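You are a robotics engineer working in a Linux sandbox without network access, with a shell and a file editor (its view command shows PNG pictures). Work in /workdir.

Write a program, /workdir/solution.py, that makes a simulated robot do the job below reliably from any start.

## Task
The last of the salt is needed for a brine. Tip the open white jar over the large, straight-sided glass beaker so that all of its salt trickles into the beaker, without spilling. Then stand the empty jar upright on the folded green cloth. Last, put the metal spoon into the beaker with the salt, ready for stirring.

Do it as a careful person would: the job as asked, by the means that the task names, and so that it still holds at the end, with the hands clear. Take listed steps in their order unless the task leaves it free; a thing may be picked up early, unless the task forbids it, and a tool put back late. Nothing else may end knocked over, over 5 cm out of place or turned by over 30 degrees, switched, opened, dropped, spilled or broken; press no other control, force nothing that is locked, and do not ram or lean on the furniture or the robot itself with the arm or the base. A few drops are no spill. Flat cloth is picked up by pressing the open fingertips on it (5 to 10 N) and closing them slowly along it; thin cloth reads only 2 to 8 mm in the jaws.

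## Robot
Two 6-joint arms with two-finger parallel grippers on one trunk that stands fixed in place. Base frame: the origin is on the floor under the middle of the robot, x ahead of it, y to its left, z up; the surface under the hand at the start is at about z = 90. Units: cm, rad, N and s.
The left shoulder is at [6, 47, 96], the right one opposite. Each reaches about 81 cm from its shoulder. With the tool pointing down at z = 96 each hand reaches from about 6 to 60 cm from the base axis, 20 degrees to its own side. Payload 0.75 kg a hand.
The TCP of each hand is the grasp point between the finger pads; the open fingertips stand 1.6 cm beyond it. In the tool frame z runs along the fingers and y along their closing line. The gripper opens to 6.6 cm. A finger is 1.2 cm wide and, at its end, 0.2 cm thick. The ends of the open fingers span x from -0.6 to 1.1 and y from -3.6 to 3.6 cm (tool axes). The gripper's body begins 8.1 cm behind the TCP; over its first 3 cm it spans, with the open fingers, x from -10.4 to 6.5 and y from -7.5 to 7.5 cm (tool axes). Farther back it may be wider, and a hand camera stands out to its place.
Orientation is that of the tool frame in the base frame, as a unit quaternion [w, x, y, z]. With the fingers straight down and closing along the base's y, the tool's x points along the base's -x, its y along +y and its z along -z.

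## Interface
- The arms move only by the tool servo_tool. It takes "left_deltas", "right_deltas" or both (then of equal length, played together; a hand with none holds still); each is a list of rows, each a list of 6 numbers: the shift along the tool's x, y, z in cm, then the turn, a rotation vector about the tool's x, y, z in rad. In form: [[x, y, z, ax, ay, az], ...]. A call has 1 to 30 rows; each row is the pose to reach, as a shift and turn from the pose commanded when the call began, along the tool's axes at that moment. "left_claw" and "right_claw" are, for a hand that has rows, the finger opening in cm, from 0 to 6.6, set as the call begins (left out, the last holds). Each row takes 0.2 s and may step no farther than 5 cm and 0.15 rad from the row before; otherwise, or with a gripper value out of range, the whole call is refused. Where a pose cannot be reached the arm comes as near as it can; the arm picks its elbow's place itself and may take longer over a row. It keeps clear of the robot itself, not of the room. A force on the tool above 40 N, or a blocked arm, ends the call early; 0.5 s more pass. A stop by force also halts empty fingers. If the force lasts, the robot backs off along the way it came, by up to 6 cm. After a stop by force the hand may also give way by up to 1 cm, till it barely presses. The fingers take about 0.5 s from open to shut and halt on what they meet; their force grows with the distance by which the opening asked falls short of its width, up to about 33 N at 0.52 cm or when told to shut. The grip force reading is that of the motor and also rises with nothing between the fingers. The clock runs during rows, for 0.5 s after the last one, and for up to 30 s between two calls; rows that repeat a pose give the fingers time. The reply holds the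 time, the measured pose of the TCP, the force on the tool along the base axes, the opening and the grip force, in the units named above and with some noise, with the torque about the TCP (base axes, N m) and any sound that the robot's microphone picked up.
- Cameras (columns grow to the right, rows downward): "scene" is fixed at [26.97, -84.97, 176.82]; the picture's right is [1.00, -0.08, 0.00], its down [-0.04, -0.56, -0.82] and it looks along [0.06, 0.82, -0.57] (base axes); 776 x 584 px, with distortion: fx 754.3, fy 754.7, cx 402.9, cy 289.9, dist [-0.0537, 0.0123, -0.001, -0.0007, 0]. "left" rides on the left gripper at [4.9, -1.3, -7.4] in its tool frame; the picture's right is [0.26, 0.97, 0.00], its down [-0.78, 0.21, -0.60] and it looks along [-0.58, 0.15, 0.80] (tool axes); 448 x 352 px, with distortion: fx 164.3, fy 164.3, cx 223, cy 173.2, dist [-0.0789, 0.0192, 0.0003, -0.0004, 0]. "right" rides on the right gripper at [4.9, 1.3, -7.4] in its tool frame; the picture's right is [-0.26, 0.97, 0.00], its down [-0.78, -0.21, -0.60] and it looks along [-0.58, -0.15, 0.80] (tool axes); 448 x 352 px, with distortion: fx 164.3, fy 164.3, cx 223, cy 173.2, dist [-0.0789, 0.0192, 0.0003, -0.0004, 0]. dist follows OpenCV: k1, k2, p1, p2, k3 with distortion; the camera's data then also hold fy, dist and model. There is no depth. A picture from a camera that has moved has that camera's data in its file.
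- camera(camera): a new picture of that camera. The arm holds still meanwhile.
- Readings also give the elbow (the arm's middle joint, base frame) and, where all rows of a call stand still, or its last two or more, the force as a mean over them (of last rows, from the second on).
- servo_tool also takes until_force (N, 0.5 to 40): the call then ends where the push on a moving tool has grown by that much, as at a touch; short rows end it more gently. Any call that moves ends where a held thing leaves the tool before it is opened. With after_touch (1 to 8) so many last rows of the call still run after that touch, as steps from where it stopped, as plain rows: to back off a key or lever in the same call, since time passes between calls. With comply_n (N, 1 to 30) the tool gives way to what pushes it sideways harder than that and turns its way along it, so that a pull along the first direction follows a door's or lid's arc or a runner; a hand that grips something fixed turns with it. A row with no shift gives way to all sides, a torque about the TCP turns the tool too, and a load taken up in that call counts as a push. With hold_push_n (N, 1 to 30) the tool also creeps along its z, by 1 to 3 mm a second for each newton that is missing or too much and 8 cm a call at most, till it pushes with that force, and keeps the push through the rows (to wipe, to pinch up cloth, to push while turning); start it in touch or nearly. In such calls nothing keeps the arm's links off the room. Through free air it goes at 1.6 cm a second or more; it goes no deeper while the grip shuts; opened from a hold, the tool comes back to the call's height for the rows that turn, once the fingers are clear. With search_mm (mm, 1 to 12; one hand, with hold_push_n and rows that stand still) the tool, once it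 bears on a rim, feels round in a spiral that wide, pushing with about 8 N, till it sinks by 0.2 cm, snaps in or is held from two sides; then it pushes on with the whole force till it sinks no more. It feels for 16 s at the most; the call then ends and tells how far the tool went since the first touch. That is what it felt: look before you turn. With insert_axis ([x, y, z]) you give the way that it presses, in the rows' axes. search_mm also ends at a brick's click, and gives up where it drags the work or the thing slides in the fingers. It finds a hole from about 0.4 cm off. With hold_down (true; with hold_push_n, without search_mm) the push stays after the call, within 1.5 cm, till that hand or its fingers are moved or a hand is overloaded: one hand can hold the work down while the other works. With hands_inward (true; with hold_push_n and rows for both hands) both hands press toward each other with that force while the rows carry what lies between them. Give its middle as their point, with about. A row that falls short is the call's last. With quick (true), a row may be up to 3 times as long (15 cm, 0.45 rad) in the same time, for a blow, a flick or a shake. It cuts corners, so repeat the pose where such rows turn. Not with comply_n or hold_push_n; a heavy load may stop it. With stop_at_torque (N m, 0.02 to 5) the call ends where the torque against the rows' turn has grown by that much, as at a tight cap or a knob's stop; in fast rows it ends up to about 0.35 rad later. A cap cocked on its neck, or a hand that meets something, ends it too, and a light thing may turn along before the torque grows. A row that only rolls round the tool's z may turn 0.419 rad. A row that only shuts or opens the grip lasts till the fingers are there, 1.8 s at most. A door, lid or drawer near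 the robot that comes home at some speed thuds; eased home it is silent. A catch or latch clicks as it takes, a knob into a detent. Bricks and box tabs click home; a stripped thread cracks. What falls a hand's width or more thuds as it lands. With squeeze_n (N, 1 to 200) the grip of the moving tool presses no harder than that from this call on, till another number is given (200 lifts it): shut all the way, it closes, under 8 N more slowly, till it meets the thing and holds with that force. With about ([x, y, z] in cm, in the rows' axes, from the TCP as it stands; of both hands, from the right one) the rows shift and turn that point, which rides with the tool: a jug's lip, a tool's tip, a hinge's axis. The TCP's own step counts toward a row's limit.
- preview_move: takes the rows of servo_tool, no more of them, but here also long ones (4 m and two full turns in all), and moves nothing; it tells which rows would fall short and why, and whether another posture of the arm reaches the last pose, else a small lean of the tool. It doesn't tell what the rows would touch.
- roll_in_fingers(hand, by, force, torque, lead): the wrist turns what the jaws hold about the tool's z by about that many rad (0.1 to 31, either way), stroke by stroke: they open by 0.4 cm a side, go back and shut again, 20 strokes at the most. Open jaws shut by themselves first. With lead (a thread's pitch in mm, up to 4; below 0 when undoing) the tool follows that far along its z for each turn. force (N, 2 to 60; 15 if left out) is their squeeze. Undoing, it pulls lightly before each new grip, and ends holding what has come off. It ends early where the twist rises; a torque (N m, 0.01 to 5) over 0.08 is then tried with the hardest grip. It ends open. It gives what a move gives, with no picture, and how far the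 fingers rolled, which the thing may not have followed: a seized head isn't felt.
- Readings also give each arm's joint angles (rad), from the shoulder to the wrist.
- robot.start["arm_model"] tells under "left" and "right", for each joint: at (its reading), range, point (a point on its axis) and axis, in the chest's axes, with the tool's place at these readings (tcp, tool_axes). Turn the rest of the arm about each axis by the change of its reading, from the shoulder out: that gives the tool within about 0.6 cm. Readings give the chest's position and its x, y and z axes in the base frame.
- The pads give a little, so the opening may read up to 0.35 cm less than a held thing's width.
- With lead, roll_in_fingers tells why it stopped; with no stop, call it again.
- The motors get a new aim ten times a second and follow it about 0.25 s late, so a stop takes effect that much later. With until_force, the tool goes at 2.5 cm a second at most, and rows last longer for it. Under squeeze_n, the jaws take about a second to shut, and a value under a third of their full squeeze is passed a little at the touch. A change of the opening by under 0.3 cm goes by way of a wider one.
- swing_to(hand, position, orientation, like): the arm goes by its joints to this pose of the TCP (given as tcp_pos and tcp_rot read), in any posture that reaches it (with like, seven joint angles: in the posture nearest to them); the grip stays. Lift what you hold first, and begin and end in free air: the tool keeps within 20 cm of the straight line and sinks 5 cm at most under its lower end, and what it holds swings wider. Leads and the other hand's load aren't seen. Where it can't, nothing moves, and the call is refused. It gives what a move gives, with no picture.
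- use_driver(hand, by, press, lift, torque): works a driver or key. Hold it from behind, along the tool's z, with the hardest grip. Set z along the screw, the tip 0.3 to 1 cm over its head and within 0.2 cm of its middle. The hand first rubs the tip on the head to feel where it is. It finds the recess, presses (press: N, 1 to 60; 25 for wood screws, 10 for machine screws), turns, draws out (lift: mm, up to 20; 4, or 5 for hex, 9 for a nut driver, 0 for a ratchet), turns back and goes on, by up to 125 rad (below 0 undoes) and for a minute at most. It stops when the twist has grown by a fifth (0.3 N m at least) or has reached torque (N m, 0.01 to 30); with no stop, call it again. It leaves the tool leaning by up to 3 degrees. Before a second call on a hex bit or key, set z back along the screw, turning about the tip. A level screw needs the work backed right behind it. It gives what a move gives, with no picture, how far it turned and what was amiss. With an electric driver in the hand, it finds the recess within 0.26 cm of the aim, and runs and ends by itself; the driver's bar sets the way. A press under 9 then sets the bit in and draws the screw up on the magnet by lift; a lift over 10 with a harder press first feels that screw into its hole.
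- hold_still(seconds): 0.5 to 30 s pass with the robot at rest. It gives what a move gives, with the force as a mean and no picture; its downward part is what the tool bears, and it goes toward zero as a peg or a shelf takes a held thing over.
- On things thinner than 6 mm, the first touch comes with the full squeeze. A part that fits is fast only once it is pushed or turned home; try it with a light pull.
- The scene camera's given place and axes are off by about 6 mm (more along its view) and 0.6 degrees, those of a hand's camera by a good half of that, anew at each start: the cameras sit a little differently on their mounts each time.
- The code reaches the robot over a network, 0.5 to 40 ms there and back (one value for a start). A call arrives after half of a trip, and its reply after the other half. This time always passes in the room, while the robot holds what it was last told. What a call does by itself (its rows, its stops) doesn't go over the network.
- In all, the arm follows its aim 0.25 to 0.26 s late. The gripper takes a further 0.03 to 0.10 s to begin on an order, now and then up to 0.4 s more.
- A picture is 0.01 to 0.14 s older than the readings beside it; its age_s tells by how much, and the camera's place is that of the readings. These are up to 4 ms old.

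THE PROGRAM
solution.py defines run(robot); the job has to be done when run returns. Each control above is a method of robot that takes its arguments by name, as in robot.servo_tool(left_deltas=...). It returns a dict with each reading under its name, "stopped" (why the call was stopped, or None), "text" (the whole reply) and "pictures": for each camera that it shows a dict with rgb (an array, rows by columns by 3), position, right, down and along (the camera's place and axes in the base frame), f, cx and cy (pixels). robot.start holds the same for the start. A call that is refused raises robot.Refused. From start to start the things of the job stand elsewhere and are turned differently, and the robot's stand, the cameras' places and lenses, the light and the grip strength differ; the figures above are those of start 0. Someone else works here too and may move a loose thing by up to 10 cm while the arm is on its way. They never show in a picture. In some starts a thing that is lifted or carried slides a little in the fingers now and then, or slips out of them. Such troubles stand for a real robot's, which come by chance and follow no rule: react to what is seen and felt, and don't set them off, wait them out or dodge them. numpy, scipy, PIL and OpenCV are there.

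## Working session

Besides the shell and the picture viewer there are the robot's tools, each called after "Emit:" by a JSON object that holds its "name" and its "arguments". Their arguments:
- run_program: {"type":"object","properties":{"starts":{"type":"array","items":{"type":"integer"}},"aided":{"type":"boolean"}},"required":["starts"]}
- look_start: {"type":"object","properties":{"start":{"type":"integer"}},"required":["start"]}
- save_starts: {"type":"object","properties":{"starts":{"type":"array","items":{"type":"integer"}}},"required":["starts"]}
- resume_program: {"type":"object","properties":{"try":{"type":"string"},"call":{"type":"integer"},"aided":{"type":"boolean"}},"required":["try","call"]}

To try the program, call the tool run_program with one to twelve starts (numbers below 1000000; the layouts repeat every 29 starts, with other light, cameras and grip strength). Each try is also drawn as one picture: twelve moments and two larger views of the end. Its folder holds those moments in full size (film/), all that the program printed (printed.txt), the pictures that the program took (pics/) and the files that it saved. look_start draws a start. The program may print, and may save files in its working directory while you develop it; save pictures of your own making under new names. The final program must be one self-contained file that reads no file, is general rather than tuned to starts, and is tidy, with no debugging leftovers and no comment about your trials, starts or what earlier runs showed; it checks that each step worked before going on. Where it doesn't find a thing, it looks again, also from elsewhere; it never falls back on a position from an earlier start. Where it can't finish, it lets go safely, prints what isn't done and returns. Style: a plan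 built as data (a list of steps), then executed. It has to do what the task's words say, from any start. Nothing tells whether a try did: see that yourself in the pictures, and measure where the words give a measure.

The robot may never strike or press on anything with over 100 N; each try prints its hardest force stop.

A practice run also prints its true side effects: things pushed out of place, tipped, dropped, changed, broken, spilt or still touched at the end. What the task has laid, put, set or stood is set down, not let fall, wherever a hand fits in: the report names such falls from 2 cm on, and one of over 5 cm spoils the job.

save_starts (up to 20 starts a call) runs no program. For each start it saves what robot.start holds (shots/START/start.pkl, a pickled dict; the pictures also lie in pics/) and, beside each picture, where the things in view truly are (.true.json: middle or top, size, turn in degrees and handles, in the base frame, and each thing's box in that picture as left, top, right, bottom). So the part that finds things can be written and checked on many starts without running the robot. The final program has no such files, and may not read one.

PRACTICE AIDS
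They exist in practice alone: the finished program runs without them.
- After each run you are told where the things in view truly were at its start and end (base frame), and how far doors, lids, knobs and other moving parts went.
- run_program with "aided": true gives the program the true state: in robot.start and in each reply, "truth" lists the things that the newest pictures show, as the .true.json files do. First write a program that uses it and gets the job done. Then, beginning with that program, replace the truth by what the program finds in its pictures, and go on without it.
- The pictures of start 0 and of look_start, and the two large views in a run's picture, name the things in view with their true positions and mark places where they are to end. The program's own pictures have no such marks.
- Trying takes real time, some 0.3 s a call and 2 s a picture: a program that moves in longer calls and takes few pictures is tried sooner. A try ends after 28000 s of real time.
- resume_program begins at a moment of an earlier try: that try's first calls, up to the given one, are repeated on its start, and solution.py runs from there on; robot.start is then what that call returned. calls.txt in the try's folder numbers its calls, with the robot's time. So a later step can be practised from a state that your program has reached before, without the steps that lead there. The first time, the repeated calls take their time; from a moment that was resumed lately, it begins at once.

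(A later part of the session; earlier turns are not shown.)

```bash
cd /workdir; cat dev/viz.py; cat tab.py; python3 tab.py
```

```text
import numpy as np, cv2, pickle, sys, json
def proj(p,X):
    R=np.stack([p['right'],p['down'],p['along']]); c=(np.asarray(X,float)-p['position'])@R.T
    z=np.maximum(c[...,2],1e-3); x=c[...,0]/z; y=c[...,1]/z; k1,k2,p1,p2,k3=p['dist']; r2=np.minimum(x*x+y*y,9)
    g=1+k1*r2+k2*r2*r2
    xd=x*g+2*p1*x*y+p2*(r2+2*x*x); yd=y*g+p1*(r2+2*y*y)+2*p2*x*y
    return np.stack([p['f']*xd+p['cx'],p['fy']*yd+p['cy']],-1)
def circ(c,r,z,n=60):
    a=np.linspace(0,2*np.pi,n); return np.stack([c[0]+r*np.cos(a),c[1]+r*np.sin(a),np.full(n,z)],1)
def draw(p,things,S=2):
    im=cv2.resize(p['rgb'],None,fx=S,fy=S,interpolation=cv2.INTER_CUBIC)
    def dots(X,col):
        for u in proj(p,X):
            if np.abs(u).max()<3000: cv2.circle(im,(int((u[0]+.5)*S),int((u[1]+.5)*S)),1,col,-1)
    for t in things or []:
        c=t['centre']
        if t['name']=='salt jar' and t['tilt']<5:
            dots(circ(c,3.1,c[2]+4.15),(0,255,0)); dots(circ(c,3.9,c[2]-4.15),(0,255,0))
        if t['name']=='large beaker': dots(circ(c,4.2,101.1),(0,255,255)); dots(circ(c,4,90),(0,255,255))
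        if t['name']=='lid': dots(circ(c,3.4,91.5),(0,0,255))
        if t['name']=='sample spoon':
            a=np.radians(t['yaw']); dots(np.array(c)+np.linspace(-7,7,15)[:,None]*[np.cos(a),np.sin(a),0],(255,0,255))
        if t['name']=='folded cleaning cloth':
            a=np.radians(t['yaw']); u=np.array([np.cos(a),np.sin(a),0]); v=np.array([-u[1],u[0],0])
            dots([np.array(c)+i*8.05*u+j*8.4*v+[0,0,1] for i in np.linspace(-1,1,11) for j in np.linspace(-1,1,11) if max(abs(i),abs(j))>.99],(255,255,0))
    return im
def tile(ims,cols,out):
    h=max(i.shape[0] for i in ims); w=max(i.shape[1] for i in ims)
    W=np.zeros((h*((len(ims)+cols-1)//cols),w*cols,3),np.uint8)
    for k,i in enumerate(ims):
        if i.ndim==2: i=np.dstack([i]*3)
        W[k//cols*h:k//cols*h+i.shape[0],k%cols*w:k%cols*w+i.shape[1]]=i
    cv2.imwrite(out,W[...,::-1])
if __name__=='__main__':
    log=pickle.load(open(sys.argv[1]+'/log.pkl','rb')); cam=sys.argv[2]; S=float(sys.argv[3]); cols=int(sys.argv[4])
    ims=[draw(r['pictures'][cam],r.get('truth'),S) for r in log if cam in r['pictures']]
    if len(sys.argv)>5: ims=eval('ims['+sys.argv[5]+']')
    tile(ims,cols,'pics/v.png')
def zoom(rgb,l,t,r,b,S,grid=10,gamma=1):
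    im=rgb[t:b,l:r]
    if gamma!=1: im=(255*(im/255.)**gamma).astype(np.uint8)
    im=cv2.resize(im,None,fx=S,fy=S,interpolation=cv2.INTER_CUBIC)
    if grid:
        for x in range(-(-l//grid)*grid,r,grid):
            for y in range(-(-t//grid)*grid,b,grid): cv2.circle(im,(int((x-l+.5)*S),int((y-t+.5)*S)),1,(0,160,255),-1)
            cv2.putText(im,str(x),(int((x-l+.5)*S)-10,10),0,.35,(0,90,255))
        for y in range(-(-t//grid)*grid,b,grid): cv2.putText(im,str(y),(0,int((y-t+.5)*S)+4),0,.35,(0,90,255))
    return im
import json,pickle,numpy as np
for s in range(40):
    t=json.load(open(f'shots/{s}/pics/000_scene.true.json'))['things']
    d=pickle.load(open(f'shots/{s}/start.pkl','rb'))
    T={x['name']:x for x in t}
    o=f'{s:2d} '
    for n,k in [('salt jar','J'),('large beaker','B'),('folded cleaning cloth','C'),('sample spoon','S'),('lid','L'),('analytical balance','Bal'),('plastic beaker','P')]:
        if n in T:
            x=T[n]; o+=f"{k}{x['centre']} "+(f"{x['size']} " if k in 'JBCS' else '')+(f"y{x['yaw']} " if k in('C','S','Bal') else '')
    print(o)
    print('     ',d['left_tcp_pos'],d['right_tcp_pos'],d['pictures']['scene']['position'],d['pictures']['scene']['along'],d['pictures']['scene']['f'],d['pictures']['left']['f'],[n for n in T if n not in ('salt jar','large beaker','folded cleaning cloth','sample spoon','lid','analytical balance','plastic beaker','analytical balance door','analytical balance tare key')])
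 0 J[38.0, 25.0, 94.1] [8.0, 8.0, 8.3] B[52.4, 7.1, 95.6] [8.7, 8.7, 11.1] C[34.5, 45.9, 91.0] [16.1, 16.8, 2.0] y-2.0 S[32.1, -2.5, 90.7] [14.0, 2.9, 1.4] y4.0 L[53.0, 21.9, 90.7] Bal[43.8, -40.0, 109.2] y0.0 P[39.0, -78.0, 95.6] 
      [30.03, 46.98, 115.81] [28.62, -55.19, 115.8] [ 26.97 -84.97 176.82] [ 0.0632  0.8222 -0.5656] 754.3 164.3 []
 1 J[36.0, 23.4, 94.1] [8.0, 8.0, 8.3] B[56.6, 4.4, 95.6] [8.7, 8.7, 11.1] C[53.1, 43.3, 91.0] [16.1, 16.8, 2.0] y22.0 S[46.6, -11.9, 90.7] [14.0, 2.9, 1.4] y119.0 L[58.0, 23.0, 90.7] Bal[48.8, -40.0, 109.2] y0.0 P[44.0, -78.0, 95.6] 
      [30.03, 46.99, 115.83] [30.05, -46.99, 115.85] [ 26.71 -79.13 228.91] [ 0.0615  0.5974 -0.7996] 754.3 164.3 ['analytical balance weighing pan']
 2 J[44.4, 19.4, 94.1] [8.0, 8.0, 8.3] B[55.7, -4.9, 95.6] [8.7, 8.7, 11.1] C[48.4, 38.3, 91.0] [16.1, 16.8, 2.0] y-160.0 S[36.8, -11.9, 90.7] [14.0, 2.9, 1.4] y132.0 Bal[48.8, -35.0, 109.2] y0.0 P[44.0, -73.0, 95.6] 
      [30.03, 47.03, 115.86] [30.04, -46.95, 115.88] [  1.48 -74.94 221.48] [ 0.2422  0.5256 -0.8155] 754.3 164.3 ['analytical balance weighing pan']
 3 J[47.5, 11.7, 94.1] [8.0, 8.0, 8.3] B[63.1, -9.1, 95.6] [8.7, 8.7, 11.1] C[54.9, 34.5, 91.0] [16.1, 16.8, 2.0] y145.0 S[46.1, -7.7, 90.7] [14.0, 2.9, 1.4] y-127.0 Bal[53.8, -40.0, 109.2] y0.0 P[49.0, -78.0, 95.6] 
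      [30.02, 46.97, 115.85] [30.06, -46.97, 115.81] [ -34.58 -132.39  197.95] [ 0.4384  0.7562 -0.4858] 754.3 164.3 ['analytical balance weighing pan']
 4 J[41.3, 18.2, 94.1] [8.0, 8.0, 8.3] B[35.7, 3.7, 95.6] [8.7, 8.7, 11.1] C[49.9, 46.7, 91.0] [16.1, 16.8, 2.0] y33.0 S[37.8, -6.7, 90.7] [14.0, 2.9, 1.4] y15.0 Bal[48.8, -35.0, 109.2] y0.0 P[44.0, -73.0, 95.6] 
      [30.04, 47.01, 115.78] [30.07, -47.02, 115.84] [ 33.07 -74.08 186.57] [-0.031   0.7435 -0.6681] 754.3 164.3 ['analytical balance weighing pan']
 5 J[44.5, 8.3, 94.1] [8.0, 8.0, 8.3] B[59.4, -11.7, 95.6] [8.7, 8.7, 11.1] C[70.0, 32.7, 91.0] [16.1, 16.8, 2.0] y-86.0 S[40.1, -9.5, 90.7] [14.0, 2.9, 1.4] y53.0 Bal[48.8, -40.0, 109.2] y0.0 P[44.0, -78.0, 95.6] 
      [30.05, 46.98, 115.77] [30.03, -46.97, 115.84] [  5.29 -64.74 180.1 ] [ 0.3424  0.6006 -0.7225] 599.0 164.3 ['analytical balance weighing pan']
 6 J[32.6, -4.0, 94.1] [8.0, 8.0, 8.3] B[50.4, -10.4, 95.6] [8.7, 8.7, 11.1] C[39.4, 30.0, 91.0] [16.1, 16.8, 2.0] y-24.0 S[37.3, -17.9, 90.7] [14.0, 2.9, 1.4] y106.0 Bal[43.8, -40.0, 109.2] y0.0 P[39.0, -78.0, 95.6] 
      [30.01, 47.02, 115.77] [28.61, -55.23, 115.8] [ -6.14 -69.93 178.97] [ 0.3767  0.6011 -0.7049] 647.3 164.3 ['analytical balance weighing pan', 'standards drawer']
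 7 J[41.5, 1.0, 94.1] [8.0, 8.0, 8.3] B[49.4, -12.9, 95.6] [8.7, 8.7, 11.1] C[43.3, 31.5, 91.0] [16.1, 16.8, 2.0] y-169.0 S[34.7, -16.8, 90.7] [14.0, 2.9, 1.4] y137.0 Bal[43.8, -40.0, 109.2] y0.0 P[39.0, -78.0, 95.6] 
      [30.04, 47.06, 115.8] [28.63, -55.2, 115.85] [ -3.28 -61.85 186.96] [ 0.3493  0.5104 -0.7858] 609.3 164.3 ['analytical balance weighing pan', 'standards drawer']
 8 J[34.4, 23.1, 94.1] [8.0, 8.0, 8.3] B[49.7, 0.4, 95.6] [8.7, 8.7, 11.1] C[51.9, 37.5, 91.0] [16.1, 16.8, 2.0] y-172.0 S[39.7, -3.5, 90.7] [14.0, 2.9, 1.4] y-94.0 Bal[43.8, -35.0, 109.2] y0.0 P[39.0, -73.0, 95.6] 
      [30.04, 47.01, 115.79] [28.58, -55.23, 115.86] [-46.79  37.08 169.07] [ 0.7921 -0.3413 -0.506 ] 638.9 164.3 ['analytical balance weighing pan', 'standards drawer']
 9 J[30.6, 38.6, 94.1] [8.0, 8.0, 8.3] B[50.6, 5.7, 95.6] [8.7, 8.7, 11.1] C[49.1, 41.6, 91.0] [16.1, 16.8, 2.0] y-14.0 S[31.9, 8.7, 90.7] [14.0, 2.9, 1.4] y-59.0 L[47.9, 25.0, 90.7] Bal[43.8, -25.0, 109.2] y0.0 P[39.0, -63.0, 95.6] 
      [30.01, 46.98, 115.79] [30.02, -46.99, 115.86] [-36.77  37.38 184.88] [ 0.6759 -0.3139 -0.6668] 718.4 164.3 ['analytical balance weighing pan', 'standards drawer']
10 J[39.2, 9.7, 94.1] [8.0, 8.0, 8.3] B[56.6, 1.0, 95.6] [8.7, 8.7, 11.1] C[52.8, 38.8, 91.0] [16.1, 16.8, 2.0] y-66.0 S[36.6, -5.1, 90.7] [14.0, 2.9, 1.4] y-110.0 Bal[43.8, -35.0, 109.2] y0.0 P[39.0, -73.0, 95.6] 
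      [30.05, 46.99, 115.75] [28.59, -55.2, 115.85] [  7.6  -86.59 173.32] [ 0.238   0.7507 -0.6163] 632.0 164.3 ['analytical balance weighing pan', 'standards drawer']
11 J[36.4, -7.3, 94.1] [8.0, 8.0, 8.3] B[54.9, -15.4, 95.6] [8.7, 8.7, 11.1] C[46.4, 22.1, 91.0] [16.1, 16.8, 2.0] y-122.0 S[40.0, -26.4, 90.7] [14.0, 2.9, 1.4] y0.0 Bal[48.8, -40.0, 109.2] y0.0 P[44.0, -78.0, 95.6] 
      [30.07, 46.97, 115.81] [30.04, -47.03, 115.81] [-25.78 -68.62 202.84] [ 0.4761  0.5056 -0.7195] 754.3 164.3 ['analytical balance weighing pan']
12 J[41.4, 7.1, 94.1] [8.0, 8.0, 8.3] B[61.2, -6.2, 95.6] [8.7, 8.7, 11.1] C[59.0, 32.3, 91.0] [16.1, 16.8, 2.0] y97.0 S[51.5, -5.5, 90.7] [14.0, 2.9, 1.4] y85.0 Bal[43.8, -40.0, 109.2] y0.0 P[39.0, -78.0, 95.6] 
      [30.02, 47.01, 115.8] [28.58, -55.18, 115.82] [ -3.19 -62.75 186.11] [ 0.4032  0.5109 -0.7592] 588.7 164.3 ['analytical balance weighing pan', 'standards drawer']
13 J[33.7, 5.2, 94.1] [8.0, 8.0, 8.3] B[33.8, -6.5, 95.6] [8.7, 8.7, 11.1] C[42.5, 29.9, 91.0] [16.1, 16.8, 2.0] y-92.0 S[47.4, -14.4, 90.7] [14.0, 2.9, 1.4] y115.0 Bal[43.8, -40.0, 109.2] y0.0 P[39.0, -78.0, 95.6] 
      [29.99, 47.05, 115.84] [28.63, -55.25, 115.81] [-15.52 -81.35 214.35] [ 0.3445  0.5344 -0.7718] 754.3 164.3 ['analytical balance weighing pan', 'standards drawer']
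14 J[32.7, 17.7, 94.1] [8.0, 8.0, 8.3] B[59.1, -3.6, 95.6] [8.7, 8.7, 11.1] C[43.9, 41.6, 91.0] [16.1, 16.8, 2.0] y158.0 S[32.8, -1.7, 90.7] [14.0, 2.9, 1.4] y-165.0 Bal[43.8, -35.0, 109.2] y0.0 P[39.0, -73.0, 95.6] 
      [30.06, 47.02, 115.75] [28.62, -55.16, 115.84] [ 38.21 -75.31 191.08] [-0.0133  0.7381 -0.6745] 754.3 164.3 []
15 J[31.5, 9.9, 94.1] [8.0, 8.0, 8.3] B[55.7, 5.8, 95.6] [8.7, 8.7, 11.1] C[52.2, 43.0, 91.0] [16.1, 16.8, 2.0] y100.0 S[38.7, -11.9, 90.7] [14.0, 2.9, 1.4] y-68.0 L[53.0, 17.1, 90.7] Bal[43.8, -40.0, 109.2] y0.0 P[39.0, -78.0, 95.6] 
      [30.05, 47.03, 115.81] [28.59, -55.26, 115.81] [ -17.97 -150.47  209.73] [ 0.2586  0.8169 -0.5155] 754.3 164.3 ['analytical balance weighing pan', 'standards drawer']
16 J[38.6, 19.3, 94.1] [8.0, 8.0, 8.3] B[59.1, -6.4, 95.6] [8.7, 8.7, 11.1] C[44.4, 38.3, 91.0] [16.1, 16.8, 2.0] y-3.0 S[43.3, -2.4, 90.7] [14.0, 2.9, 1.4] y147.0 Bal[48.8, -40.0, 109.2] y0.0 P[44.0, -78.0, 95.6] 
      [30.03, 46.96, 115.77] [30.03, -46.99, 115.82] [ 72.72 -63.17 184.25] [-0.2948  0.6629 -0.6882] 754.3 164.3 ['analytical balance weighing pan']
17 J[46.9, 18.7, 94.1] [8.0, 8.0, 8.3] B[52.1, 3.4, 95.6] [8.7, 8.7, 11.1] C[41.7, 49.1, 91.0] [16.1, 16.8, 2.0] y152.0 S[42.6, -11.2, 90.7] [14.0, 2.9, 1.4] y90.0 Bal[53.8, -35.0, 109.2] y0.0 P[49.0, -73.0, 95.6] 
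      [30.05, 47.07, 115.86] [30.06, -47.0, 115.85] [ 47.98 -53.18 200.84] [-0.0764  0.5742 -0.8151] 712.7 164.3 ['analytical balance weighing pan']
18 J[30.6, 9.7, 94.1] [8.0, 8.0, 8.3] B[46.6, 5.8, 95.6] [8.7, 8.7, 11.1] C[33.2, 33.4, 91.0] [16.1, 16.8, 2.0] y95.0 S[43.6, -14.1, 90.7] [14.0, 2.9, 1.4] y33.0 L[53.0, 20.3, 90.7] Bal[43.8, -40.0, 109.2] y0.0 P[39.0, -78.0, 95.6] 
      [30.02, 47.06, 115.78] [28.59, -55.23, 115.82] [-13.62 -70.33 175.79] [ 0.4599  0.6229 -0.6329] 645.8 164.3 ['analytical balance weighing pan', 'standards drawer']
19 J[46.3, 10.3, 94.1] [8.0, 8.0, 8.3] B[39.4, -1.9, 95.6] [8.7, 8.7, 11.1] C[56.7, 36.5, 91.0] [16.1, 16.8, 2.0] y117.0 S[45.0, -15.1, 90.7] [14.0, 2.9, 1.4] y147.0 Bal[53.8, -40.0, 109.2] y0.0 P[49.0, -78.0, 95.6] 
      [30.09, 46.94, 115.8] [30.07, -46.96, 115.82] [ 46.71 -81.94 178.42] [-0.096   0.7695 -0.6313] 754.3 164.3 ['analytical balance weighing pan']
20 J[46.4, 1.0, 94.1] [8.0, 8.0, 8.3] B[54.9, -12.2, 95.6] [8.7, 8.7, 11.1] C[49.1, 18.6, 91.0] [16.1, 16.8, 2.0] y-97.0 S[35.2, -11.2, 90.7] [14.0, 2.9, 1.4] y89.0 Bal[48.8, -40.0, 109.2] y0.0 P[44.0, -78.0, 95.6] 
      [30.05, 47.01, 115.82] [30.04, -46.99, 115.87] [ 98.52 -42.54 174.95] [-0.5681  0.4885 -0.6622] 754.3 164.3 ['analytical balance weighing pan']
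21 J[38.0, 19.3, 94.1] [8.0, 8.0, 8.3] B[55.0, 14.4, 95.6] [8.7, 8.7, 11.1] C[55.4, 43.3, 91.0] [16.1, 16.8, 2.0] y0.0 S[45.1, -3.5, 90.7] [14.0, 2.9, 1.4] y172.0 L[58.0, 26.9, 90.7] Bal[48.8, -40.0, 109.2] y0.0 P[44.0, -78.0, 95.6] 
      [30.04, 46.98, 115.83] [30.07, -46.99, 115.83] [-38.29  43.84 173.45] [ 0.8087 -0.225  -0.5435] 754.3 164.3 ['analytical balance weighing pan']
22 J[36.3, 8.1, 94.1] [8.0, 8.0, 8.3] B[49.3, -6.7, 95.6] [8.7, 8.7, 11.1] C[54.8, 42.9, 91.0] [16.1, 16.8, 2.0] y-62.0 S[37.6, -9.6, 90.7] [14.0, 2.9, 1.4] y-56.0 Bal[48.8, -40.0, 109.2] y0.0 P[44.0, -78.0, 95.6] 
      [30.07, 46.94, 115.81] [30.04, -46.98, 115.87] [-19.05 -87.42 207.02] [ 0.3939  0.6179 -0.6805] 754.3 164.3 ['analytical balance weighing pan']
23 J[41.3, 7.1, 94.1] [8.0, 8.0, 8.3] B[50.9, -10.8, 95.6] [8.7, 8.7, 11.1] C[39.5, 37.7, 91.0] [16.1, 16.8, 2.0] y-14.0 S[34.9, -11.5, 90.7] [14.0, 2.9, 1.4] y97.0 Bal[43.8, -35.0, 109.2] y0.0 P[39.0, -73.0, 95.6] 
      [30.0, 46.97, 115.83] [28.61, -55.17, 115.81] [-30.42 -96.71 192.66] [ 0.4569  0.6625 -0.5936] 754.3 164.3 ['analytical balance weighing pan', 'standards drawer']
24 J[38.0, 21.1, 94.1] [8.0, 8.0, 8.3] B[54.6, 1.8, 95.6] [8.7, 8.7, 11.1] C[46.7, 41.9, 91.0] [16.1, 16.8, 2.0] y114.0 S[35.3, -9.9, 90.7] [14.0, 2.9, 1.4] y83.0 Bal[48.8, -40.0, 109.2] y0.0 P[44.0, -78.0, 95.6] 
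      [30.07, 46.99, 115.82] [30.08, -47.03, 115.87] [ 41.86 -85.01 222.2 ] [-0.0378  0.6386 -0.7686] 754.3 164.3 ['analytical balance weighing pan']
25 J[41.5, 4.1, 94.1] [8.0, 8.0, 8.3] B[50.1, -10.4, 95.6] [8.7, 8.7, 11.1] C[43.7, 23.8, 91.0] [16.1, 16.8, 2.0] y-96.0 S[35.0, -18.2, 90.7] [14.0, 2.9, 1.4] y0.0 Bal[43.8, -35.0, 109.2] y0.0 P[39.0, -73.0, 95.6] 
      [30.07, 47.02, 115.8] [28.57, -55.25, 115.84] [ -5.41 -64.31 177.3 ] [ 0.4254  0.5547 -0.7151] 622.5 164.3 ['analytical balance weighing pan', 'standards drawer']
26 J[36.6, 25.9, 94.1] [8.0, 8.0, 8.3] B[48.9, 1.0, 95.6] [8.7, 8.7, 11.1] C[30.9, 44.8, 91.0] [16.1, 16.8, 2.0] y87.0 S[35.8, 5.3, 90.7] [14.0, 2.9, 1.4] y-101.0 L[53.0, 18.1, 90.7] Bal[43.8, -25.0, 109.2] y0.0 P[39.0, -63.0, 95.6] 
      [30.0, 47.06, 115.77] [30.04, -47.0, 115.84] [-25.36  63.44 174.22] [ 0.6036 -0.5109 -0.6121] 672.2 164.3 ['analytical balance weighing pan', 'standards drawer']
27 J[34.9, 4.0, 94.1] [8.0, 8.0, 8.3] B[46.2, -6.4, 95.6] [8.7, 8.7, 11.1] C[32.9, 33.3, 91.0] [16.1, 16.8, 2.0] y-75.0 S[34.9, -13.0, 90.7] [14.0, 2.9, 1.4] y76.0 Bal[43.8, -40.0, 109.2] y0.0 P[39.0, -78.0, 95.6] 
      [30.03, 46.98, 115.75] [28.6, -55.24, 115.85] [-12.22 -70.76 175.99] [ 0.4283  0.6239 -0.6537] 679.3 164.3 ['analytical balance weighing pan', 'standards drawer']
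28 J[35.9, 5.1, 94.1] [8.0, 8.0, 8.3] B[46.1, -7.8, 95.6] [8.7, 8.7, 11.1] C[45.0, 25.4, 91.0] [16.1, 16.8, 2.0] y-127.0 S[30.6, -9.2, 90.7] [14.0, 2.9, 1.4] y62.0 Bal[43.8, -35.0, 109.2] y0.0 P[39.0, -73.0, 95.6] 
      [30.03, 47.0, 115.85] [28.62, -55.2, 115.82] [ 38.63  56.73 190.65] [-0.0741 -0.5409 -0.8378] 524.6 164.3 ['analytical balance weighing pan']
29 J[38.0, 25.0, 94.1] [8.0, 8.0, 8.3] B[52.4, 7.1, 95.6] [8.7, 8.7, 11.1] C[34.5, 45.9, 91.0] [16.1, 16.8, 2.0] y-2.0 S[32.1, -2.5, 90.7] [14.0, 2.9, 1.4] y4.0 L[53.0, 21.9, 90.7] Bal[43.8, -40.0, 109.2] y0.0 P[39.0, -78.0, 95.6] 
      [30.02, 46.96, 115.79] [28.62, -55.18, 115.8] [ 32.25 -60.66 201.41] [ 0.0242  0.6424 -0.766 ] 754.3 164.3 []
30 J[36.0, 23.4, 94.1] [8.0, 8.0, 8.3] B[56.6, 4.4, 95.6] [8.7, 8.7, 11.1] C[53.1, 43.3, 91.0] [16.1, 16.8, 2.0] y22.0 S[46.6, -11.9, 90.7] [14.0, 2.9, 1.4] y119.0 L[58.0, 23.0, 90.7] Bal[48.8, -40.0, 109.2] y0.0 P[44.0, -78.0, 95.6] 
      [30.03, 47.02, 115.82] [30.06, -47.0, 115.87] [ 74.4  -61.01 190.88] [-0.3531  0.5551 -0.7531] 754.3 164.3 ['analytical balance weighing pan']
31 J[44.4, 19.4, 94.1] [8.0, 8.0, 8.3] B[55.7, -4.9, 95.6] [8.7, 8.7, 11.1] C[48.4, 38.3, 91.0] [16.1, 16.8, 2.0] y-160.0 S[36.8, -11.9, 90.7] [14.0, 2.9, 1.4] y132.0 Bal[48.8, -35.0, 109.2] y0.0 P[44.0, -73.0, 95.6] 
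      [30.03, 47.02, 115.85] [30.06, -46.96, 115.86] [ 16.47 -91.3  212.46] [ 0.1628  0.6826 -0.7124] 754.3 164.3 ['analytical balance weighing pan']
32 J[47.5, 11.7, 94.1] [8.0, 8.0, 8.3] B[63.1, -9.1, 95.6] [8.7, 8.7, 11.1] C[54.9, 34.5, 91.0] [16.1, 16.8, 2.0] y145.0 S[46.1, -7.7, 90.7] [14.0, 2.9, 1.4] y-127.0 Bal[53.8, -40.0, 109.2] y0.0 P[49.0, -78.0, 95.6] 
      [30.02, 46.99, 115.85] [30.08, -46.99, 115.81] [  7.52 -73.35 172.48] [ 0.3405  0.6808 -0.6485] 649.0 164.3 ['analytical balance weighing pan']
33 J[41.3, 18.2, 94.1] [8.0, 8.0, 8.3] B[35.7, 3.7, 95.6] [8.7, 8.7, 11.1] C[49.9, 46.7, 91.0] [16.1, 16.8, 2.0] y33.0 S[37.8, -6.7, 90.7] [14.0, 2.9, 1.4] y15.0 Bal[48.8, -35.0, 109.2] y0.0 P[44.0, -73.0, 95.6] 
      [30.05, 47.01, 115.81] [30.09, -47.0, 115.84] [ 76.91 -46.97 199.41] [-0.3473  0.5177 -0.7819] 754.3 164.3 ['analytical balance weighing pan']
34 J[44.5, 8.3, 94.1] [8.0, 8.0, 8.3] B[59.4, -11.7, 95.6] [8.7, 8.7, 11.1] C[70.0, 32.7, 91.0] [16.1, 16.8, 2.0] y-86.0 S[40.1, -9.5, 90.7] [14.0, 2.9, 1.4] y53.0 Bal[48.8, -40.0, 109.2] y0.0 P[44.0, -78.0, 95.6] 
      [30.03, 46.98, 115.78] [30.02, -46.95, 115.84] [ 28.75 -59.33 195.46] [ 0.1396  0.604  -0.7847] 754.3 164.3 ['analytical balance weighing pan']
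35 J[32.6, -4.0, 94.1] [8.0, 8.0, 8.3] B[50.4, -10.4, 95.6] [8.7, 8.7, 11.1] C[39.4, 30.0, 91.0] [16.1, 16.8, 2.0] y-24.0 S[37.3, -17.9, 90.7] [14.0, 2.9, 1.4] y106.0 Bal[43.8, -40.0, 109.2] y0.0 P[39.0, -78.0, 95.6] 
      [30.05, 47.0, 115.79] [28.6, -55.25, 115.78] [ 16.44 -72.75 185.24] [ 0.1443  0.6804 -0.7185] 754.3 164.3 ['analytical balance weighing pan', 'standards drawer']
36 J[41.5, 1.0, 94.1] [8.0, 8.0, 8.3] B[49.4, -12.9, 95.6] [8.7, 8.7, 11.1] C[43.3, 31.5, 91.0] [16.1, 16.8, 2.0] y-169.0 S[34.7, -16.8, 90.7] [14.0, 2.9, 1.4] y137.0 Bal[43.8, -40.0, 109.2] y0.0 P[39.0, -78.0, 95.6] 
      [30.04, 47.04, 115.8] [28.63, -55.19, 115.87] [-11.72 -49.31 190.72] [ 0.4178  0.4914 -0.7642] 754.3 164.3 ['analytical balance weighing pan', 'standards drawer']
37 J[34.4, 23.1, 94.1] [8.0, 8.0, 8.3] B[49.7, 0.4, 95.6] [8.7, 8.7, 11.1] C[51.9, 37.5, 91.0] [16.1, 16.8, 2.0] y-172.0 S[39.7, -3.5, 90.7] [14.0, 2.9, 1.4] y-94.0 Bal[43.8, -35.0, 109.2] y0.0 P[39.0, -73.0, 95.6] 
      [30.06, 47.02, 115.78] [28.6, -55.23, 115.87] [ 20.97 -89.7  176.21] [ 0.0928  0.8329 -0.5456] 754.3 164.3 ['analytical balance weighing pan', 'standards drawer']
38 J[30.6, 38.6, 94.1] [8.0, 8.0, 8.3] B[50.6, 5.7, 95.6] [8.7, 8.7, 11.1] C[49.1, 41.6, 91.0] [16.1, 16.8, 2.0] y-14.0 S[31.9, 8.7, 90.7] [14.0, 2.9, 1.4] y-59.0 L[47.9, 25.0, 90.7] Bal[43.8, -25.0, 109.2] y0.0 P[39.0, -63.0, 95.6] 
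      [30.04, 46.99, 115.79] [30.03, -47.0, 115.86] [-43.95  40.54 174.84] [ 0.7899 -0.2344 -0.5667] 754.3 164.3 ['analytical balance weighing pan', 'standards drawer']
39 J[39.2, 9.7, 94.1] [8.0, 8.0, 8.3] B[56.6, 1.0, 95.6] [8.7, 8.7, 11.1] C[52.8, 38.8, 91.0] [16.1, 16.8, 2.0] y-66.0 S[36.6, -5.1, 90.7] [14.0, 2.9, 1.4] y-110.0 Bal[43.8, -35.0, 109.2] y0.0 P[39.0, -73.0, 95.6] 
      [30.04, 46.97, 115.74] [28.58, -55.2, 115.87] [ 1.0000e-01 -7.4170e+01  1.8424e+02] [ 0.3194  0.6193 -0.7173] 601.2 164.3 ['analytical balance weighing pan', 'standards drawer']
```

View /workdir/start0/pics/000_scene.png

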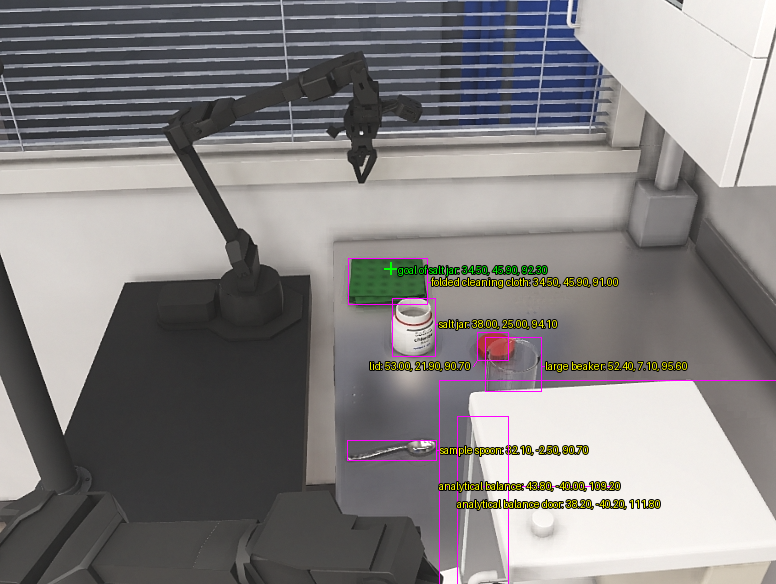

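```bash
cd /workdir; python3 dev/viz.py runs/006_start19 left 1.2 3 0:12; ls runs/006_start19 runs/005_start2; cat runs/005_start2/out.txt | cut -c1-250 | head -70
```

```text
runs/005_start2:
calls.txt
film
film.png
log.pkl
pics
printed.txt
solution.py

runs/006_start19:
calls.txt
film
film.png
log.pkl
out.txt
pics
printed.txt
solution.pycat: runs/005_start2/out.txt: No such file or directory
```

View /workdir/pics/v.png

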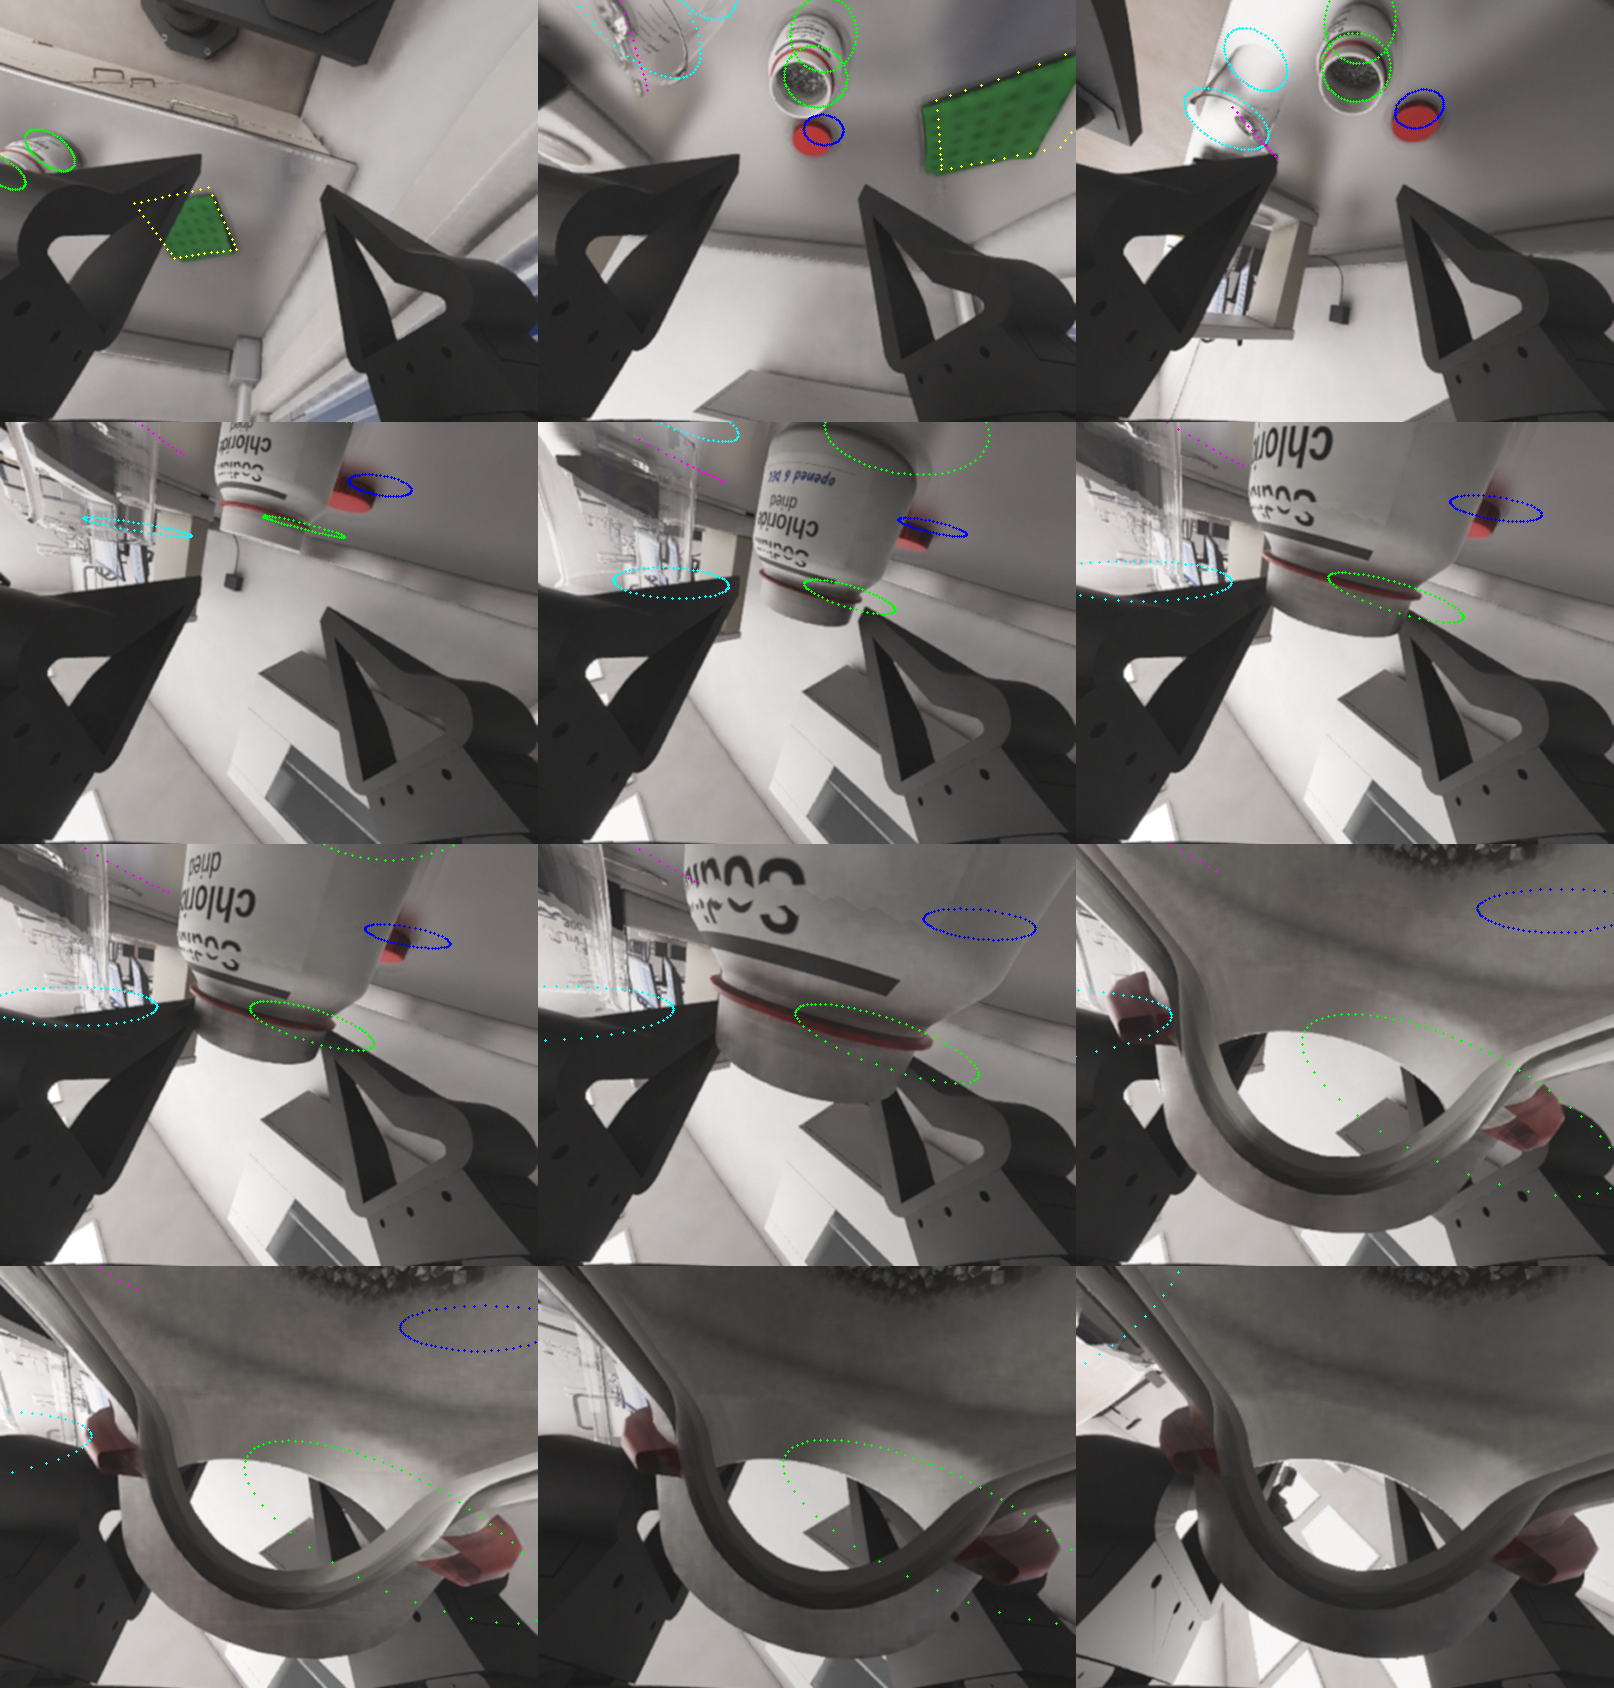

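```bash
cd /workdir; cut -c1-220 runs/006_start19/out.txt | head -60; cut -c1-200 runs/005_start2/printed.txt | head -60
```

```text
jar [45.84  9.27 98.91] [-0.43  0.31] 0.96201617 136 true [46.3 10.3 98.3] in tool [ 2.82 -1.08 15.04]
d [ 2.22  0.81 -1.05 -2.97  2.61  0.83]
jar [46.29 10.42 98.42] [-0.2   0.43] 0.8740691 136 true [46.3 10.3 98.3] in tool [ 3.58  0.03 14.09]
d [ 1.79  1.1  -1.45 -2.34  3.14  0.07]
jar [46.74  9.07 98.32] [0.31 0.48] 0.6097144 72 true [46.3 10.3 98.3] in tool [ 1.7  -0.94  9.41]
d [ 2.15 -0.33  1.16 -2.98  1.14  0.55]
  t 8.4 qerr [-2.  1. -1.  3. -4.  2.] perr [-0.05 -0.12  0.07] [-3.0, -0.4, -3.4] 6.6 0.1
jar [48.97  8.78 99.34] [0.25 0.1 ] 0.4129469 116 true [46.3 10.3 98.3] in tool [-3.13  1.02  7.87]
d [ 2.17 -0.45  1.52 -3.    0.88  0.41]
  t 10.5 qerr [ 2.  3. -3.  8.  3. -7.] perr [ 0.07 -0.02 -0.1 ] [-0.6, -0.8, 0.0] 6.6 0.1
jar [48.69 10.   98.8 ] [-0.67 -0.06] 0.33619338 94 true [46.7 10.2 98.3] in tool [-0.43  0.54  3.13]
  t 11.9 qerr [ -1.  -0.  -3.  14.   0. -10.] perr [-0.07 -0.19  0.13] [-1.1, -1.4, -3.9] 6.6 0.0
jar [49.54  8.61 99.59] [-0.03  0.09] 0.25952438 116 true [46.8 10.6 98.3] in tool [-2.14 -0.23  5.2 ]
  t 13.7 qerr [-1.  3. -3. -7.  7.  6.] perr [ 0.05 -0.04 -0.14] [1.6, -2.8, -0.5] 6.6 0.1
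jar [50.42  8.5  99.63] [-0.12 -0.17] 0.23842856 90 true [46.9 10.6 98.3] in tool [-1.2   0.5   3.02]
  t 15.3 qerr [  1.   2.  -2.  15.   6. -12.] perr [-0.02 -0.05 -0.14] [-1.1, -0.5, -0.7] 6.6 0.1
jar [ 50.12  12.35 100.01] [-0.07  0.09] 0.11172449 57 true [47.1 10.4 98.3] in tool [-0.37  2.68 -2.45]
grip 4.94 32.9
jar [49.71 12.47 99.75] [-0.03 -0.  ] 0.10266873 51 true [47.5 10.7 98.3] in tool [ 0.11  2.35 -2.75]
  t 18.9 qerr [ 0. 14.  2.  8. -3. -7.] perr [ 0.08 -0.12 -0.88] [0.0, -2.0, -3.5] 4.94 32.5
jar [ 51.06   7.62 102.  ] [ 0.   -0.01] 0.00450615 62 true [47.6 10.9 98.3] in tool [ 4.95 -0.32  2.56]
  t 22.3 qerr [  5.   1.  -4.   6.  -6. -19.] perr [0.2  0.08 0.22] [-0.1, 1.2, -0.5] 4.93 33.3
45 tilt 48.074259135588306 {'name': 'salt jar', 'centre': [45.0, -1.2, 103.5], 'size': [8.0, 8.0, 8.3], 'yaw': -96.0, 'tilt': 46, 'foot_top_z': [96.9, 110.1]} {'name': 'large beaker', 'centre': [38.0, -4.7, 95.6], 'size'
  t 24.5 qerr [ -9. -28. -12.  -4.  -9. -32.] perr [-0.53 -0.12  2.5 ] [-2.9, 0.9, 11.1] 4.93 32.7
70 tilt 71.73107206092513 {'name': 'salt jar', 'centre': [45.1, -0.1, 106.7], 'size': [8.0, 8.0, 8.3], 'yaw': -86.0, 'tilt': 69, 'foot_top_z': [100.2, 113.3]} {'name': 'large beaker', 'centre': [39.7, -3.8, 95.9], 'size'
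  t 26.4 qerr [ 0.  6.  0. -2. -2. -5.] perr [ 0.06 -0.02 -0.36] [-2.6, 2.6, -1.1] 4.93 33.0
90 tilt 91.09915670290214 {'name': 'salt jar', 'centre': [45.7, 0.7, 105.2], 'size': [8.0, 8.0, 8.3], 'yaw': -72.0, 'tilt': 89, 'foot_top_z': [99.6, 110.9]} {'name': 'large beaker', 'centre': [43.7, -9.0, 95.6], 'size': 
  t 29.0 qerr [ 1.  5.  1.  4. -5. -8.] perr [ 0.02 -0.01 -0.28] [-3.5, 4.5, -1.9] 4.93 33.2
105 tilt 105.73040439553725 {'name': 'salt jar', 'centre': [45.3, 0.8, 106.5], 'size': [8.0, 8.0, 8.3], 'yaw': -59.0, 'tilt': 104, 'foot_top_z': [100.1, 113.0]} {'name': 'large beaker', 'centre': [43.7, -9.0, 95.6], 'siz
  t 30.9 qerr [ 0.  4.  0. -5. -1. -2.] perr [ 0.08  0.01 -0.23] [-0.2, 1.4, 0.3] 4.93 33.1
115 tilt 115.50828197271292 {'name': 'salt jar', 'centre': [45.0, 0.8, 107.3], 'size': [8.0, 8.0, 8.3], 'yaw': -50.0, 'tilt': 113, 'foot_top_z': [100.5, 114.2]} {'name': 'large beaker', 'centre': [43.7, -9.0, 95.6], 'siz
  t 32.9 qerr [ 1.  2.  3.  3. -4. -5.] perr [-0.01  0.04 -0.2 ] [-3.1, 4.4, -1.7] 4.92 33.0
125 tilt 125.29197064272068 {'name': 'salt jar', 'centre': [44.3, 0.6, 108.1], 'size': [8.0, 8.0, 8.3], 'yaw': -42.0, 'tilt': 123, 'foot_top_z': [101.1, 115.1]} {'name': 'large beaker', 'centre': [43.7, -9.0, 95.6], 'siz
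  t 34.9 qerr [ 2.  1. -1. -2. -4. -2.] perr [0.12 0.06 0.09] [0.0, 0.5, -0.2] 4.92 32.6
135 tilt 135.06809930823368 {'name': 'salt jar', 'centre': [43.8, 0.5, 108.9], 'size': [8.0, 8.0, 8.3], 'yaw': -34.0, 'tilt': 133, 'foot_top_z': [102.0, 115.9]} {'name': 'large beaker', 'centre': [43.7, -9.0, 95.6], 'siz
  t 36.8 qerr [-2. -1. -0. -7. -0.  7.] perr [-0.03 -0.02  0.05] [-3.9, 7.1, -1.3] 4.9 32.0
145 tilt 144.81500285625603 {'name': 'salt jar', 'centre': [42.9, 0.1, 109.3], 'size': [8.0, 8.0, 8.3], 'yaw': -28.0, 'tilt': 143, 'foot_top_z': [102.6, 116.0]} {'name': 'large beaker', 'centre': [43.7, -9.0, 95.6], 'siz
  t 38.8 qerr [-0. -1. -3. -6. -0.  6.] perr [0.09 0.02 0.19] [0.3, 1.6, -0.2] 4.87 31.8
155 tilt 154.48439539643184 {'name': 'salt jar', 'centre': [42.2, -0.2, 109.7], 'size': [8.0, 8.0, 8.3], 'yaw': -23.0, 'tilt': 152, 'foot_top_z': [103.5, 116.0]} {'name': 'large beaker', 'centre': [43.7, -9.0, 95.6], 'si
  t 40.7 qerr [-2.  1. -2.  1. -6. -1.] perr [-0.08 -0.08  0.12] [-3.9, 4.4, -0.6] 4.87 31.5
165 tilt 163.91989305172808 {'name': 'salt jar', 'centre': [41.1, -0.5, 109.8], 'size': [8.0, 8.0, 8.3], 'yaw': -19.0, 'tilt': 161, 'foot_top_z': [104.2, 115.4]} {'name': 'large beaker', 'centre': [43.7, -9.0, 95.6], 'si
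  t 42.5 qerr [ 0.  9.  1.  0. -1. -1.] perr [ 0.06 -0.09 -0.58] [3.3, -5.4, -3.0] 4.87 31.7
  t 51.1 qerr [ 1. 11. -1.  7.  2. -3.] perr [ 0.13 -0.15 -0.65] [1.4, -0.9, -3.1] 4.87 31.3
refused [-0.6   0.78  0.78  0.   -0.16 -0.  ] it found no way there; nothing moved
None gles: [0.496, 0.068, 0.0, 1.806, 0.262, 0.031, -0.264]
left_elbow: [12.98, 43.34, 125.68]
left hand out of reach, approached as far as the arm can: row 4 (row 4: the arm can't take that pose from this posture; short by 0.1 cm and 0.087 rad)
right_tcp_pos: [30.02, -46.92, 115.85]
right_tcp_rot: [-0.004, 0.0, 1.0, 0.003]
right_ft_force: [-0.1, -0.3, 0.3]
right_ft_torque: [-0.02, 0.0, -0.02]
right_width: 6.57
right_finger_force: 0.0
right_joint angles: [-0.002, -0.337, 0.0, 1.585, 0.005, 1.901, 0.0]
right_elbow: [1.6, -46.98, 126.3]
left joints allow a turn about the tool's z of: [3.491, -4.887]
chest position: [0.01, -0.01, 95.99]
chest axes: [[1.0, 0.0, 0.0], [0.0, 1.0, 0.0], [0.0, 0.0, 1.0]]
[-0.496  0.068  1.806 -0.262  0.031  0.264]
```

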